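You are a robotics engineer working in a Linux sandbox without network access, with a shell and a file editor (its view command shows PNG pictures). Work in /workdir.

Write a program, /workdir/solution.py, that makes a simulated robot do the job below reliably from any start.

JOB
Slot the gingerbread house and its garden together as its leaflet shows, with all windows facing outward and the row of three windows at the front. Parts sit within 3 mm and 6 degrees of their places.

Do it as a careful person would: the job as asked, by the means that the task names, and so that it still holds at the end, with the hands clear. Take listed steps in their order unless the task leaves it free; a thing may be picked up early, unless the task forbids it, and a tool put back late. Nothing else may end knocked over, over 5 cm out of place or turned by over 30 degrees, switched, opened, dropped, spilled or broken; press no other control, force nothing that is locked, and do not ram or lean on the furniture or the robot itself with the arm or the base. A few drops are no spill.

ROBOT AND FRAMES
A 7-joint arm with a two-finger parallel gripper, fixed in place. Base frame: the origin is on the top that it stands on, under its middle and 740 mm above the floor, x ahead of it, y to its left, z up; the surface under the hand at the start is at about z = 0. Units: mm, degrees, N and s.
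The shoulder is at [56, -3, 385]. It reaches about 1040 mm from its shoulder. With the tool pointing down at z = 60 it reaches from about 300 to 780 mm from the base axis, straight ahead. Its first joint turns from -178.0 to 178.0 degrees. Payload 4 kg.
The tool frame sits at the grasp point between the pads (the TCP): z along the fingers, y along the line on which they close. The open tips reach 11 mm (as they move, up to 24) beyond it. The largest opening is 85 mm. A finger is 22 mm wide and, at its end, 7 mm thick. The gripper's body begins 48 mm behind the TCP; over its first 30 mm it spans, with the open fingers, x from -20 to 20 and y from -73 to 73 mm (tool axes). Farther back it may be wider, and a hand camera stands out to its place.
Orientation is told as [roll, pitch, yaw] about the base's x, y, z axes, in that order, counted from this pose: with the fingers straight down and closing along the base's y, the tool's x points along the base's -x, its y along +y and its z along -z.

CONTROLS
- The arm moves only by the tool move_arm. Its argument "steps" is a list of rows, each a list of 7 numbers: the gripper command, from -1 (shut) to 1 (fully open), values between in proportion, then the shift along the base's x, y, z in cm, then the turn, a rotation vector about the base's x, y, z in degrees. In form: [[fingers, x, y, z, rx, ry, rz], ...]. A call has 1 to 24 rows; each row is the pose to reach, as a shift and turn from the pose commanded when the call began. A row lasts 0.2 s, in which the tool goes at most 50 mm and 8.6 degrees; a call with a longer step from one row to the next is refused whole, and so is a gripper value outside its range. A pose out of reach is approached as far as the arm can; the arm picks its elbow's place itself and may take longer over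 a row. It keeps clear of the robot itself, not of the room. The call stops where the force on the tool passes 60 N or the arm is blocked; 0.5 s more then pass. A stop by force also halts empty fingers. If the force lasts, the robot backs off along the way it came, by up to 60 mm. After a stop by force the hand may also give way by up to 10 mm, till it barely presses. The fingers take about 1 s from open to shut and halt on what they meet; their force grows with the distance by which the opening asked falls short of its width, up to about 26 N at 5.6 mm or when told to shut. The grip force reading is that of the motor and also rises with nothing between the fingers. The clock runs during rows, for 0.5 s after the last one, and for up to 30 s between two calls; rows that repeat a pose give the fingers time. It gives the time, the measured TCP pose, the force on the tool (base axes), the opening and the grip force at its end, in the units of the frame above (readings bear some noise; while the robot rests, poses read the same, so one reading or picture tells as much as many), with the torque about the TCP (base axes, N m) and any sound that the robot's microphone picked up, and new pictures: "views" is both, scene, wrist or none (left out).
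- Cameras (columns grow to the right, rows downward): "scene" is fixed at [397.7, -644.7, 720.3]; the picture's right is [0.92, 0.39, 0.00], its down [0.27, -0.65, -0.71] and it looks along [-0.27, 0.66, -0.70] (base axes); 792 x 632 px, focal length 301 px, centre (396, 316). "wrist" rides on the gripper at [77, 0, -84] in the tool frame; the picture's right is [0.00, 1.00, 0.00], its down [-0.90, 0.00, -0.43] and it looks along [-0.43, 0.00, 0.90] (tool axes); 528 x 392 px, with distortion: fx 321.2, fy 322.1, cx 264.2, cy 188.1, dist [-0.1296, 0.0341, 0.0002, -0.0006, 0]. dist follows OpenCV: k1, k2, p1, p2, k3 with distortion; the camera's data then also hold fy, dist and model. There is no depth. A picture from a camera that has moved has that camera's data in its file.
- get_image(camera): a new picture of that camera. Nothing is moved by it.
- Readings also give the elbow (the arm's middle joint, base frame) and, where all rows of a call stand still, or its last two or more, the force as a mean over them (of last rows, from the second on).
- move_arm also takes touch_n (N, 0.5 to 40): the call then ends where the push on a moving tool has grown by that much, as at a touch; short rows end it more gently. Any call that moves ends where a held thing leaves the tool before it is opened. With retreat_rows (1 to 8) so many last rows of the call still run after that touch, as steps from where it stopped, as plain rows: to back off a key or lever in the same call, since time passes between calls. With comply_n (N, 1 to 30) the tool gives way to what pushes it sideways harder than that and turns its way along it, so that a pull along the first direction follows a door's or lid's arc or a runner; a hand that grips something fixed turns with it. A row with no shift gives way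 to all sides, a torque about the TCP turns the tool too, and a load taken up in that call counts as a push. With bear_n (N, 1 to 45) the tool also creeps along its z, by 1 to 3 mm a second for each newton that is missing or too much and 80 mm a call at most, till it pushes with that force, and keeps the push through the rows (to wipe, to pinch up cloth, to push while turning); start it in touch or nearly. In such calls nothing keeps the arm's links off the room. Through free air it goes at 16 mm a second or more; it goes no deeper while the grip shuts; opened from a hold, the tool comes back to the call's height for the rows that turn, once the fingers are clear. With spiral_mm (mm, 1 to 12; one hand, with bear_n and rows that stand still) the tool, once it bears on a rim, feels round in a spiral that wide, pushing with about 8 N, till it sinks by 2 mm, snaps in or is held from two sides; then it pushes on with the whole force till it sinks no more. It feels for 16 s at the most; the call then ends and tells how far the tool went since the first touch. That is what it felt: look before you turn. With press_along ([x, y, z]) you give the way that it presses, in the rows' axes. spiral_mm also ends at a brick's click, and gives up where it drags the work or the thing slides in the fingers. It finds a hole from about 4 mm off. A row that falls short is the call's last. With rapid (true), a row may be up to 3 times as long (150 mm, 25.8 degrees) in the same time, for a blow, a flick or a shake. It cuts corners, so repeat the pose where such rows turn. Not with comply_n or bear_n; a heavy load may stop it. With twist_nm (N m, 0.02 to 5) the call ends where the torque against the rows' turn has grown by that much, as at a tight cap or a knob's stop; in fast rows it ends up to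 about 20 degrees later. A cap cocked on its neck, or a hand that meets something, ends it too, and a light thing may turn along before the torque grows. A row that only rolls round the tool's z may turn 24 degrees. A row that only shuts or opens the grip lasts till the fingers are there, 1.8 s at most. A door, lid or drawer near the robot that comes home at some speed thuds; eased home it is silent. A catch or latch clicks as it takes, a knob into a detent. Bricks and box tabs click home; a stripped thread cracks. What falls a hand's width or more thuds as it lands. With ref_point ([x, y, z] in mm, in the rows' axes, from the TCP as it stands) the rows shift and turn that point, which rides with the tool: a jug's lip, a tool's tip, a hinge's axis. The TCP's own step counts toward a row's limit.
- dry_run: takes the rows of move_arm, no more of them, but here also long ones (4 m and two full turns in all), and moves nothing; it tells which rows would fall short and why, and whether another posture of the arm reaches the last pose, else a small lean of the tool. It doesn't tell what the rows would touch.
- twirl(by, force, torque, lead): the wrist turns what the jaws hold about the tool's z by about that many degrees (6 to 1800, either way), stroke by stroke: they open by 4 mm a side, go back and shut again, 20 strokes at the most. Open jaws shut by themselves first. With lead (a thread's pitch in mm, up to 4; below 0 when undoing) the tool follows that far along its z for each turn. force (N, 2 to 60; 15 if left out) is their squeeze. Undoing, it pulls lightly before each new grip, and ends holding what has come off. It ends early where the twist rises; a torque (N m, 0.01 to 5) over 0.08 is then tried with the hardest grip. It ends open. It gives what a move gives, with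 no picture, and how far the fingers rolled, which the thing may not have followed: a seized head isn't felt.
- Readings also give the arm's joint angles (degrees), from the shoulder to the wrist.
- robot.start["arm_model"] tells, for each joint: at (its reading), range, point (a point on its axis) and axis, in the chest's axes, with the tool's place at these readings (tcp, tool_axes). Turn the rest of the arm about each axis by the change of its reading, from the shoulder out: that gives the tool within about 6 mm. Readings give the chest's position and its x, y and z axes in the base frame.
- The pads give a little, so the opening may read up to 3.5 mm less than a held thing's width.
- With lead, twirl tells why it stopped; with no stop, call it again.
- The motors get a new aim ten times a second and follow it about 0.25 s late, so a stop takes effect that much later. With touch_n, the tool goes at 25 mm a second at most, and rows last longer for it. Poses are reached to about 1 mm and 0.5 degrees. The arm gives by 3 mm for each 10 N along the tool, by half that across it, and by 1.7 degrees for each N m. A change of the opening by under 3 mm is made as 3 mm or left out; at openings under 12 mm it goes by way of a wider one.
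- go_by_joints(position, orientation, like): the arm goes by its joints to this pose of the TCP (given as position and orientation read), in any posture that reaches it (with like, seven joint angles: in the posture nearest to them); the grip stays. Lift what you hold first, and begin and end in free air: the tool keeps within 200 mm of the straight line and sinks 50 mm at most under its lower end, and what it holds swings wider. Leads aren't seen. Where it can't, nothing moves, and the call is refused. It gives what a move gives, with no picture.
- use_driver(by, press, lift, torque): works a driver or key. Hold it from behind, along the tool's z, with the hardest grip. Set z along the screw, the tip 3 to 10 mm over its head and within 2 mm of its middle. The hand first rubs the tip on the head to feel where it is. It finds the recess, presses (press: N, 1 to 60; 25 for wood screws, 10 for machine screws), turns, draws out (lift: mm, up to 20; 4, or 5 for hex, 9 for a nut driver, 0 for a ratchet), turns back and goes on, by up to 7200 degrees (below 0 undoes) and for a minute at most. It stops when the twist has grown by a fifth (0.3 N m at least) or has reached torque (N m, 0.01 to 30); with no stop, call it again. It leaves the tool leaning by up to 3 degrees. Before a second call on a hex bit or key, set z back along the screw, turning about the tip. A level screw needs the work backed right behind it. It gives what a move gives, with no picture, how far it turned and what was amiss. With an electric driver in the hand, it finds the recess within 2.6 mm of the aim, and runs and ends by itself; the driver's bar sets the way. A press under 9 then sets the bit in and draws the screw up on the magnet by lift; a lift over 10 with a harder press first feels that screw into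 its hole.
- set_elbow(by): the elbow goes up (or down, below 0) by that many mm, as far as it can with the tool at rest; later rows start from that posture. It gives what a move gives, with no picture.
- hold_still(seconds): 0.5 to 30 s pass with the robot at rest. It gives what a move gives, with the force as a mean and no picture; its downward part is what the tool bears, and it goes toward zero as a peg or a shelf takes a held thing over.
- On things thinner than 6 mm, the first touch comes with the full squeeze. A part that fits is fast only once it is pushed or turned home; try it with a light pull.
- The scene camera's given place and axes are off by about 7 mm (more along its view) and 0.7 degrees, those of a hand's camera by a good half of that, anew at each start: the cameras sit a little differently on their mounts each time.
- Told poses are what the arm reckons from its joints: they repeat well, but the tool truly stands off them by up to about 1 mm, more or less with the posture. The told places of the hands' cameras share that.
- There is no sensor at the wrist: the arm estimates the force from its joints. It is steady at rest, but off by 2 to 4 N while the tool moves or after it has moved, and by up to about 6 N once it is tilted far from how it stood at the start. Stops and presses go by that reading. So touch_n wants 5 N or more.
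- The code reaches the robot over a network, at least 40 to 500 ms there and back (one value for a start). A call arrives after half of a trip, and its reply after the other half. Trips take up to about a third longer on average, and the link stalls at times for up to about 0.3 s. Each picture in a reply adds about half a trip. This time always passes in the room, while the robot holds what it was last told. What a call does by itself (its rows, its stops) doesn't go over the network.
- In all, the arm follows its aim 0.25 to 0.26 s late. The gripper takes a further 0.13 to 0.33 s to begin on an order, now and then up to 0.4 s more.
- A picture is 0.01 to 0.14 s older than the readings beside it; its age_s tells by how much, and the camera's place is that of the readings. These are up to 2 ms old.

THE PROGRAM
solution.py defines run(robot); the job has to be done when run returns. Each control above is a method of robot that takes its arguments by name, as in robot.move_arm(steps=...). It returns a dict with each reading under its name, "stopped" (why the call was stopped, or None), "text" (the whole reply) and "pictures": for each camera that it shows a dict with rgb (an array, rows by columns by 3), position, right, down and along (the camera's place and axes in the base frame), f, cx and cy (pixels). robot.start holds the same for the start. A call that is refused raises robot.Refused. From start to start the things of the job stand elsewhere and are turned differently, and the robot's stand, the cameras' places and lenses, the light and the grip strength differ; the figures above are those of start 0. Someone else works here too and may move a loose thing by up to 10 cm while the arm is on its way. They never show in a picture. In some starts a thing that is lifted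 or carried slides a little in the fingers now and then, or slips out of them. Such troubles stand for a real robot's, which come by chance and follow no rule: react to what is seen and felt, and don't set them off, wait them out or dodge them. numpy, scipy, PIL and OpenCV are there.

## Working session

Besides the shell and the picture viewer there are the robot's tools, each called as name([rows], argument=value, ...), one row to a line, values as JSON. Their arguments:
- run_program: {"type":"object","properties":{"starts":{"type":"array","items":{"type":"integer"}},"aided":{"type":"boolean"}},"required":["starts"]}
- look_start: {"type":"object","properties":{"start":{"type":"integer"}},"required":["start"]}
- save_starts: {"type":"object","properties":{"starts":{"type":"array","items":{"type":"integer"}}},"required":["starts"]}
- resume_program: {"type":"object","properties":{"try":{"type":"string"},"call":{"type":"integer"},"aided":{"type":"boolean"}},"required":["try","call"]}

Start 0 reads:
time_s: 0.0
position: [287.0, -378.7, 342.0]
orientation: [0.0, 0.0, 0.0]
wrist_force: [0.0, 0.0, 0.0]
moment: [0.0, 0.0, 0.0]
width: 85.3
grasp_force: 0.2
joint angles: [-56.2, 21.3, 4.3, 92.2, -1.7, 66.6, -119.1]
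elbow: [140.9, -129.9, 777.0]
chest position: [0.1, -0.2, 384.8]
chest axes: [[1.0, 0.0, 0.0], [0.0, 1.0, 0.0], [0.0, 0.0, 1.0]]
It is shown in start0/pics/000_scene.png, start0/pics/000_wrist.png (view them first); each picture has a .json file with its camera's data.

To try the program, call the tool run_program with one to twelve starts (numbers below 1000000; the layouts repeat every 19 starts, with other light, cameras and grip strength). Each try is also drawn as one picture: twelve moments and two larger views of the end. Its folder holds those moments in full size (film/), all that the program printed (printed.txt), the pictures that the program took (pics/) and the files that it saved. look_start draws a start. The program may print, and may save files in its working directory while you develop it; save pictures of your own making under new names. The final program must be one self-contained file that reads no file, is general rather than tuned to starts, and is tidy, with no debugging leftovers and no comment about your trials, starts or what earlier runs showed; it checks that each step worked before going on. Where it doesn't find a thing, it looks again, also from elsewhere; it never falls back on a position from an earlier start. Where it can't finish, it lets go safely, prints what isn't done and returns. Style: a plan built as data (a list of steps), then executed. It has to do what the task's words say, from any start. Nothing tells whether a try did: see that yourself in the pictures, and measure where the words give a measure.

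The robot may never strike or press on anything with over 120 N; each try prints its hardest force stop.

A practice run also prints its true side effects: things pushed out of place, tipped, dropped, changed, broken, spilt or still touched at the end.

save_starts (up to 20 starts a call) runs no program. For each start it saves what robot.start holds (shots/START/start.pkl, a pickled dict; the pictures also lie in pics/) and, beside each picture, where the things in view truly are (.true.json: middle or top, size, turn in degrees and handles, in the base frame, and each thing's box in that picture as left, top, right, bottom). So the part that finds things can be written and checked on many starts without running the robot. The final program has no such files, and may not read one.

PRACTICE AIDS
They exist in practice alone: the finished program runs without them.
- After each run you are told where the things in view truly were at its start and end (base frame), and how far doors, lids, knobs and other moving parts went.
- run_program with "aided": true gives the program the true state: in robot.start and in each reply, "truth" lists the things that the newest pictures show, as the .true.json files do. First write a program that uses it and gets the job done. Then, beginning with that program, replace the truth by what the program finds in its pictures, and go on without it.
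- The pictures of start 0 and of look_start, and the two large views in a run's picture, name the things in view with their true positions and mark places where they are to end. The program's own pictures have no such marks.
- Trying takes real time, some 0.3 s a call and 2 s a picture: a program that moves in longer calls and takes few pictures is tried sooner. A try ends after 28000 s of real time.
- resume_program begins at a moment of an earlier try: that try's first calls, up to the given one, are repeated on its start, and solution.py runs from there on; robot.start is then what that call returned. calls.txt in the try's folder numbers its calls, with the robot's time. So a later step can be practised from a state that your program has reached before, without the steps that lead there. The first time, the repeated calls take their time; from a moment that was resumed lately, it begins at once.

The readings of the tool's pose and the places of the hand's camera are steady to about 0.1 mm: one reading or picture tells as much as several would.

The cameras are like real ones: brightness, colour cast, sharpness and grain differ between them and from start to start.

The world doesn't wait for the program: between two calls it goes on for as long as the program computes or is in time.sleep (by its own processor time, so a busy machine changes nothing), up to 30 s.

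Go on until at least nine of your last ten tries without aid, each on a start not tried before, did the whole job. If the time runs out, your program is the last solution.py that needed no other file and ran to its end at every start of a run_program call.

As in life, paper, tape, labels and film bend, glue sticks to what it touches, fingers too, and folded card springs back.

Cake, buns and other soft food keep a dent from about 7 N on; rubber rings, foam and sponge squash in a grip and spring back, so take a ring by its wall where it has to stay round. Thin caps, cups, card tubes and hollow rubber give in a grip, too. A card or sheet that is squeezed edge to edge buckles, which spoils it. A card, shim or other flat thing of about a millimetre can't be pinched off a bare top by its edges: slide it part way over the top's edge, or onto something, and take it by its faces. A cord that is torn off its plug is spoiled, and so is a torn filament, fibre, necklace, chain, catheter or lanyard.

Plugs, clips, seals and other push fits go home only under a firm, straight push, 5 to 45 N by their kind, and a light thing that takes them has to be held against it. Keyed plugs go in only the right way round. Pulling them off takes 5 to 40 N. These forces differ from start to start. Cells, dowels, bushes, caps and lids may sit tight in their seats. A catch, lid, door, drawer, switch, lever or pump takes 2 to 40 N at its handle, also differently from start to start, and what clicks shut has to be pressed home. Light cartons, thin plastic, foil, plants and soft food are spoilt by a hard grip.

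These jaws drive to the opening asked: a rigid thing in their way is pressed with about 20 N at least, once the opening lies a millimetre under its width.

```bash
cd /workdir; ls -laR . | head -50; cat start0/pics/*.json
```

```text
.:
total 16
drwxr-xr-x  4 agent agent 4096 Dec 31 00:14 .
drwxr-xr-x 22 root  root  4096 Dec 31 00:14 ..
drwxr-xr-x  2 agent agent 4096 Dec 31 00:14 pics
drwxr-xr-x  3 agent agent 4096 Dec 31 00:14 start0

./pics:
total 8
drwxr-xr-x 2 agent agent 4096 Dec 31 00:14 .
drwxr-xr-x 4 agent agent 4096 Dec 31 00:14 ..

./start0:
total 12
drwxr-xr-x 3 agent agent 4096 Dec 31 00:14 .
drwxr-xr-x 4 agent agent 4096 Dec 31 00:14 ..
drwxr-xr-x 2 agent agent 4096 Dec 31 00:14 pics

./start0/pics:
total 1100
drwxr-xr-x 2 agent agent   4096 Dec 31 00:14 .
drwxr-xr-x 3 agent agent   4096 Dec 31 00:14 ..
-rw-r--r-- 1 agent agent    193 Jan  1  1970 000_scene.json
-rw-r--r-- 1 agent agent 793598 Jan  1  1970 000_scene.png
-rw-r--r-- 1 agent agent    272 Jan  1  1970 000_wrist.json
-rw-r--r-- 1 agent agent 313605 Jan  1  1970 000_wrist.png
{"position": [397.7, -644.7, 720.3], "right": [0.9227, 0.3855, 0.0], "down": [0.271, -0.6487, -0.7112], "along": [-0.2741, 0.6562, -0.703], "f": 300.6, "cx": 396.0, "cy": 316.0, "age_s": 0.045}{"position": [209.6, -379.1, 426.3], "right": [-0.0015, 1.0, 0.0008], "down": [0.9024, 0.0011, 0.4309], "along": [0.4309, 0.0013, -0.9024], "f": 321.2, "cx": 264.2, "cy": 188.1, "fy": 322.1, "dist": [-0.1296, 0.0341, 0.0002, -0.0006, 0], "model": "radial", "age_s": 0.053}
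```

View /workdir/start0/pics/000_scene.png

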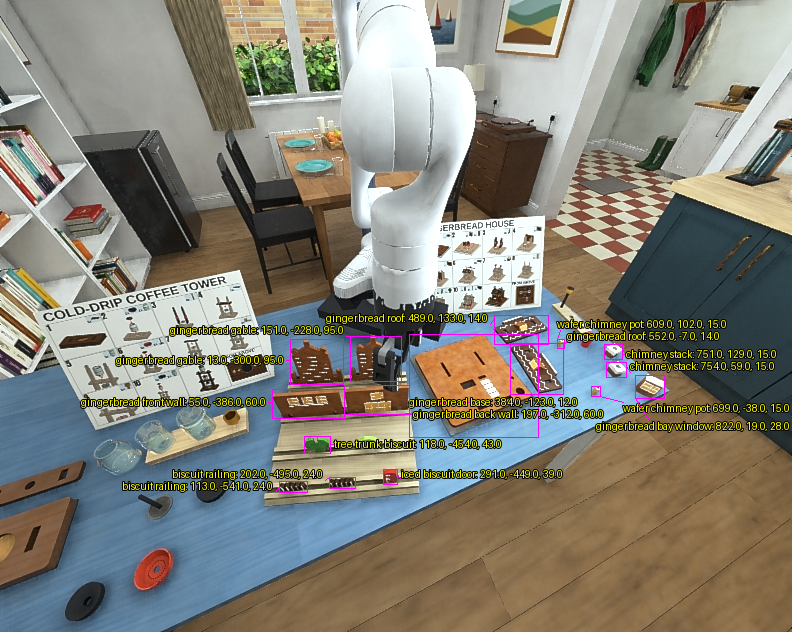

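View /workdir/start0/pics/000_wrist.png

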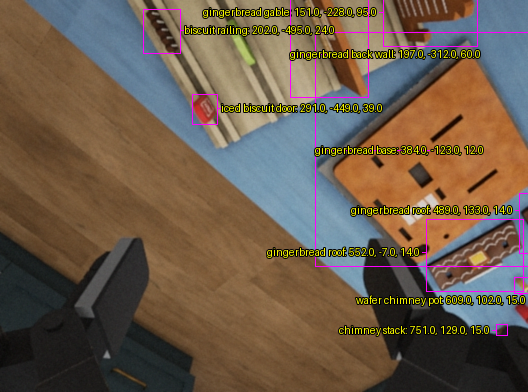

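save_starts(starts=[0,1,2,3,4,5,6,7,8,9,10,11,12,13,14,15,16,17,18])

```text
shots/0: start.pkl, pics/000_scene.true.json, pics/000_wrist.true.json
shots/1: start.pkl, pics/000_scene.true.json, pics/000_wrist.true.json
shots/2: start.pkl, pics/000_scene.true.json, pics/000_wrist.true.json
shots/3: start.pkl, pics/000_scene.true.json, pics/000_wrist.true.json
shots/4: start.pkl, pics/000_scene.true.json, pics/000_wrist.true.json
shots/5: start.pkl, pics/000_scene.true.json, pics/000_wrist.true.json
shots/6: start.pkl, pics/000_scene.true.json, pics/000_wrist.true.json
shots/7: start.pkl, pics/000_scene.true.json, pics/000_wrist.true.json
shots/8: start.pkl, pics/000_scene.true.json, pics/000_wrist.true.json
shots/9: start.pkl, pics/000_scene.true.json, pics/000_wrist.true.json
shots/10: start.pkl, pics/000_scene.true.json, pics/000_wrist.true.json
shots/11: start.pkl, pics/000_scene.true.json, pics/000_wrist.true.json
shots/12: start.pkl, pics/000_scene.true.json, pics/000_wrist.true.json
shots/13: start.pkl, pics/000_scene.true.json, pics/000_wrist.true.json
shots/14: start.pkl, pics/000_scene.true.json, pics/000_wrist.true.json
shots/15: start.pkl, pics/000_scene.true.json, pics/000_wrist.true.json
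shots/16: start.pkl, pics/000_scene.true.json, pics/000_wrist.true.json
shots/17: start.pkl, pics/000_scene.true.json, pics/000_wrist.true.json
shots/18: start.pkl, pics/000_scene.true.json, pics/000_wrist.true.json
```

look_start(start=1)

```text
time_s: 0.0
position: [7.0, -459.7, 276.9]
orientation: [0.0, 0.0, 0.0]
wrist_force: [0.0, 0.0, 0.0]
moment: [0.0, 0.0, 0.0]
width: 85.2
grasp_force: 0.1
joint angles: [-95.1, 28.0, 2.5, 94.6, -1.4, 57.4, -82.0]
elbow: [37.1, -197.0, 756.0]
chest position: [0.1, -0.1, 384.8]
chest axes: [[1.0, 0.0, 0.0], [0.0, 1.0, 0.0], [0.0, 0.0, 1.0]]
pictures: runs/002_start1/pics/000_scene.png, runs/002_start1/pics/000_wrist.png
```

```bash
cd /workdir; ls -R shots/0 runs; cat shots/0/pics/000_scene.true.json; echo; cat shots/0/pics/000_wrist.true.json; python3 -c "
import pickle
d=pickle.load(open('shots/0/start.pkl','rb'))
for k,v in d.items():
    if k=='pictures':
        for c,p in v.items(): print(c,{a:(b if a!='rgb' else b.shape) for a,b in p.items()})
    else: print(k,v)
"; nproc; free -g; python3 -V; pip list 2>/dev/null
```

```text
runs:
002_start1

runs/002_start1:
pics

runs/002_start1/pics:
000_scene.json
000_scene.png
000_wrist.json
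000_wrist.png

shots/0:
pics
start.pkl

shots/0/pics:
000_scene.json
000_scene.png
000_scene.true.json
000_wrist.json
000_wrist.png
000_wrist.true.json
{"time_s": 0.0, "things": [{"name": "gingerbread base", "centre": [384.0, -123.0, 12.0], "size": [254.0, 254.0, 24.0], "yaw": 44.0, "tilt": 0, "foot_top_z": [0.0, 24.0], "box": [409, 334, 538, 437]}, {"name": "gingerbread gable", "centre": [13.0, -300.0, 95.0], "size": [132.0, 8.0, 179.0], "yaw": 27.0, "tilt": 0, "foot_top_z": [5.0, 184.0], "box": [290, 339, 343, 384]}, {"name": "gingerbread gable", "centre": [151.0, -228.0, 95.0], "size": [132.0, 8.0, 179.0], "yaw": 27.0, "tilt": 0, "foot_top_z": [5.0, 184.0], "box": [350, 336, 401, 381]}, {"name": "gingerbread front wall", "centre": [55.0, -386.0, 60.0], "size": [148.0, 8.0, 109.0], "yaw": 27.0, "tilt": 0, "foot_top_z": [5.0, 114.0], "box": [272, 389, 344, 418]}, {"name": "gingerbread back wall", "centre": [197.0, -312.0, 60.0], "size": [148.0, 8.0, 109.0], "yaw": 27.0, "tilt": 0, "foot_top_z": [5.0, 114.0], "box": [344, 385, 409, 414]}, {"name": "gingerbread roof", "centre": [552.0, -7.0, 14.0], "size": [160.0, 80.0, 27.0], "yaw": -54.0, "tilt": 0, "foot_top_z": [0.0, 27.0], "box": [510, 343, 563, 394]}, {"name": "chimney stack", "centre": [751.0, 129.0, 15.0], "size": [27.0, 31.0, 29.0], "yaw": 139.0, "tilt": 0, "foot_top_z": [0.0, 29.0], "box": [604, 344, 622, 359]}, {"name": "wafer chimney pot", "centre": [609.0, 102.0, 15.0], "size": [12.0, 12.0, 30.0], "yaw": -84.0, "tilt": 0, "foot_top_z": [0.0, 30.0], "box": [557, 339, 564, 348]}, {"name": "biscuit railing", "centre": [113.0, -541.0, 24.0], "size": [50.0, 8.0, 38.0], "yaw": 27.0, "tilt": 0, "foot_top_z": [5.0, 43.0], "box": [279, 481, 307, 492]}, {"name": "gingerbread roof", "centre": [489.0, 133.0, 14.0], "size":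 [160.0, 80.0, 27.0], "yaw": 45.0, "tilt": 0, "foot_top_z": [0.0, 27.0], "box": [494, 315, 548, 344]}, {"name": "chimney stack", "centre": [754.0, 59.0, 15.0], "size": [27.0, 31.0, 29.0], "yaw": -146.0, "tilt": 0, "foot_top_z": [0.0, 29.0], "box": [606, 362, 626, 377]}, {"name": "wafer chimney pot", "centre": [699.0, -38.0, 15.0], "size": [12.0, 12.0, 30.0], "yaw": -79.0, "tilt": 0, "foot_top_z": [0.0, 30.0], "box": [591, 386, 600, 396]}, {"name": "biscuit railing", "centre": [202.0, -495.0, 24.0], "size": [50.0, 8.0, 38.0], "yaw": 27.0, "tilt": 0, "foot_top_z": [5.0, 43.0], "box": [329, 477, 355, 488]}, {"name": "iced biscuit door", "centre": [291.0, -449.0, 39.0], "size": [28.0, 8.0, 68.0], "yaw": 27.0, "tilt": 0, "foot_top_z": [5.0, 73.0], "box": [383, 469, 397, 484]}, {"name": "gingerbread bay window", "centre": [822.0, 19.0, 28.0], "size": [38.0, 20.0, 56.0], "yaw": -15.0, "tilt": 0, "foot_top_z": [0.0, 56.0], "box": [635, 375, 664, 398]}, {"name": "tree trunk biscuit", "centre": [118.0, -454.0, 43.0], "size": [54.0, 8.0, 76.0], "yaw": 27.0, "tilt": 0, "foot_top_z": [5.0, 81.0], "box": [304, 436, 330, 453]}]}
{"time_s": 0.0, "things": [{"name": "gingerbread base", "centre": [384.0, -123.0, 12.0], "size": [254.0, 254.0, 24.0], "yaw": 44.0, "tilt": 0, "foot_top_z": [0.0, 24.0], "box": [315, 32, 543, 266]}, {"name": "gingerbread gable", "centre": [13.0, -300.0, 95.0], "size": [132.0, 8.0, 179.0], "yaw": 27.0, "tilt": 0, "foot_top_z": [5.0, 184.0]}, {"name": "gingerbread gable", "centre": [151.0, -228.0, 95.0], "size": [132.0, 8.0, 179.0], "yaw": 27.0, "tilt": 0, "foot_top_z": [5.0, 184.0], "box": [383, -26, 477, 46]}, {"name": "gingerbread front wall", "centre": [55.0, -386.0, 60.0], "size": [148.0, 8.0, 109.0], "yaw": 27.0, "tilt": 0, "foot_top_z": [5.0, 114.0]}, {"name":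 "gingerbread back wall", "centre": [197.0, -312.0, 60.0], "size": [148.0, 8.0, 109.0], "yaw": 27.0, "tilt": 0, "foot_top_z": [5.0, 114.0], "box": [290, -30, 368, 97]}, {"name": "gingerbread roof", "centre": [552.0, -7.0, 14.0], "size": [160.0, 80.0, 27.0], "yaw": -54.0, "tilt": 0, "foot_top_z": [0.0, 27.0], "box": [426, 219, 523, 291]}, {"name": "chimney stack", "centre": [751.0, 129.0, 15.0], "size": [27.0, 31.0, 29.0], "yaw": 139.0, "tilt": 0, "foot_top_z": [0.0, 29.0], "box": [496, 324, 507, 335]}, {"name": "wafer chimney pot", "centre": [609.0, 102.0, 15.0], "size": [12.0, 12.0, 30.0], "yaw": -84.0, "tilt": 0, "foot_top_z": [0.0, 30.0], "box": [514, 277, 531, 293]}, {"name": "biscuit railing", "centre": [113.0, -541.0, 24.0], "size": [50.0, 8.0, 38.0], "yaw": 27.0, "tilt": 0, "foot_top_z": [5.0, 43.0]}, {"name": "gingerbread roof", "centre": [489.0, 133.0, 14.0], "size": [160.0, 80.0, 27.0], "yaw": 45.0, "tilt": 0, "foot_top_z": [0.0, 27.0], "box": [519, 193, 545, 253]}, {"name": "chimney stack", "centre": [754.0, 59.0, 15.0], "size": [27.0, 31.0, 29.0], "yaw": -146.0, "tilt": 0, "foot_top_z": [0.0, 29.0]}, {"name": "wafer chimney pot", "centre": [699.0, -38.0, 15.0], "size": [12.0, 12.0, 30.0], "yaw": -79.0, "tilt": 0, "foot_top_z": [0.0, 30.0]}, {"name": "biscuit railing", "centre": [202.0, -495.0, 24.0], "size": [50.0, 8.0, 38.0], "yaw": 27.0, "tilt": 0, "foot_top_z": [5.0, 43.0], "box": [143, 9, 180, 53]}, {"name": "iced biscuit door", "centre": [291.0, -449.0, 39.0], "size": [28.0, 8.0, 68.0], "yaw": 27.0, "tilt": 0, "foot_top_z": [5.0, 73.0], "box": [192, 94, 217, 124]}, {"name": "gingerbread bay window", "centre": [822.0, 19.0, 28.0], "size": [38.0, 20.0, 56.0], "yaw": -15.0, "tilt": 0, "foot_top_z": [0.0, 56.0]}, {"name": "tree trunk biscuit", "centre": [118.0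, -454.0, 43.0], "size": [54.0, 8.0, 76.0], "yaw": 27.0, "tilt": 0, "foot_top_z": [5.0, 81.0]}]}stopped None
text time_s: 0.0
position: [287.0, -378.7, 342.0]
orientation: [0.0, 0.0, 0.0]
wrist_force: [0.0, 0.0, 0.0]
moment: [0.0, 0.0, 0.0]
width: 85.3
grasp_force: 0.2
joint angles: [-56.2, 21.3, 4.3, 92.2, -1.7, 66.6, -119.1]
elbow: [140.9, -129.9, 777.0]
chest position: [0.1, -0.2, 384.8]
chest axes: [[1.0, 0.0, 0.0], [0.0, 1.0, 0.0], [0.0, 0.0, 1.0]]
time_s 0.0
position [287.0, -378.7, 342.0]
orientation [0.0, 0.0, 0.0]
wrist_force [0.0, 0.0, 0.0]
moment [0.0, 0.0, 0.0]
width 85.3
grasp_force 0.2
joint angles [-56.2, 21.3, 4.3, 92.2, -1.7, 66.6, -119.1]
elbow [140.9, -129.9, 777.0]
chest position [0.1, -0.2, 384.8]
chest axes [[1.0, 0.0, 0.0], [0.0, 1.0, 0.0], [0.0, 0.0, 1.0]]
scene {'position': array([ 397.7, -644.7,  720.3]), 'right': array([0.9227, 0.3855, 0.    ]), 'down': array([ 0.271 , -0.6487, -0.7112]), 'along': array([-0.2741,  0.6562, -0.703 ]), 'f': 300.6, 'cx': 396.0, 'cy': 316.0, 'age_s': 0.045, 'rgb': (632, 792, 3)}
wrist {'position': array([ 209.6, -379.1,  426.3]), 'right': array([-1.5e-03,  1.0e+00,  8.0e-04]), 'down': array([0.9024, 0.0011, 0.4309]), 'along': array([ 0.4309,  0.0013, -0.9024]), 'f': 321.2, 'cx': 264.2, 'cy': 188.1, 'fy': 322.1, 'dist': array([-0.1296,  0.0341,  0.0002, -0.0006,  0.    ]), 'model': 'radial', 'age_s': 0.053, 'rgb': (392, 528, 3)}
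arm_model {'at': [-56.18, 21.26, 4.3, 92.24, -1.73, 66.56, -119.13], 'range': [[-175.0, 175.0], [-126.0, 126.0], [-175.0, 175.0], [2.0, 145.0], [-175.0, 175.0], [-117.0, 117.0], [-175.0, 175.0]], 'point': [[60.0, 0.0, -128.3], [55.5, -3.0, 0.0], [92.7, -69.9, 196.1], [140.7, -130.1, 392.0], [239.3, -294.0, 308.9], [286.8, -378.8, 266.8], [287.0, -378.7, 99.3]], 'axis': [[0.0, 0.0, 1.0], [0.8307, 0.5567, 0.0], [-0.2018, 0.3012, -0.9319], [0.8673, 0.497, -0.0272], [-0.4467, 0.8014, 0.3977], [0.8736, 0.4867, 0.0004], [-0.0004, -0.0002, 1.0]], 'slides': [False, False, False, False, False, False, False], 'tcp': [287.1, -378.7, -42.7], 'tool_axes': [[-1.0, 0.0, -0.0004], [0.0, 1.0, 0.0002], [0.0004, 0.0002, -1.0]]}
2
               total        used        free      shared  buff/cache   available
Mem:               3           0           3           0           0           3
Swap:              0           0           0
Python 3.13.15
```

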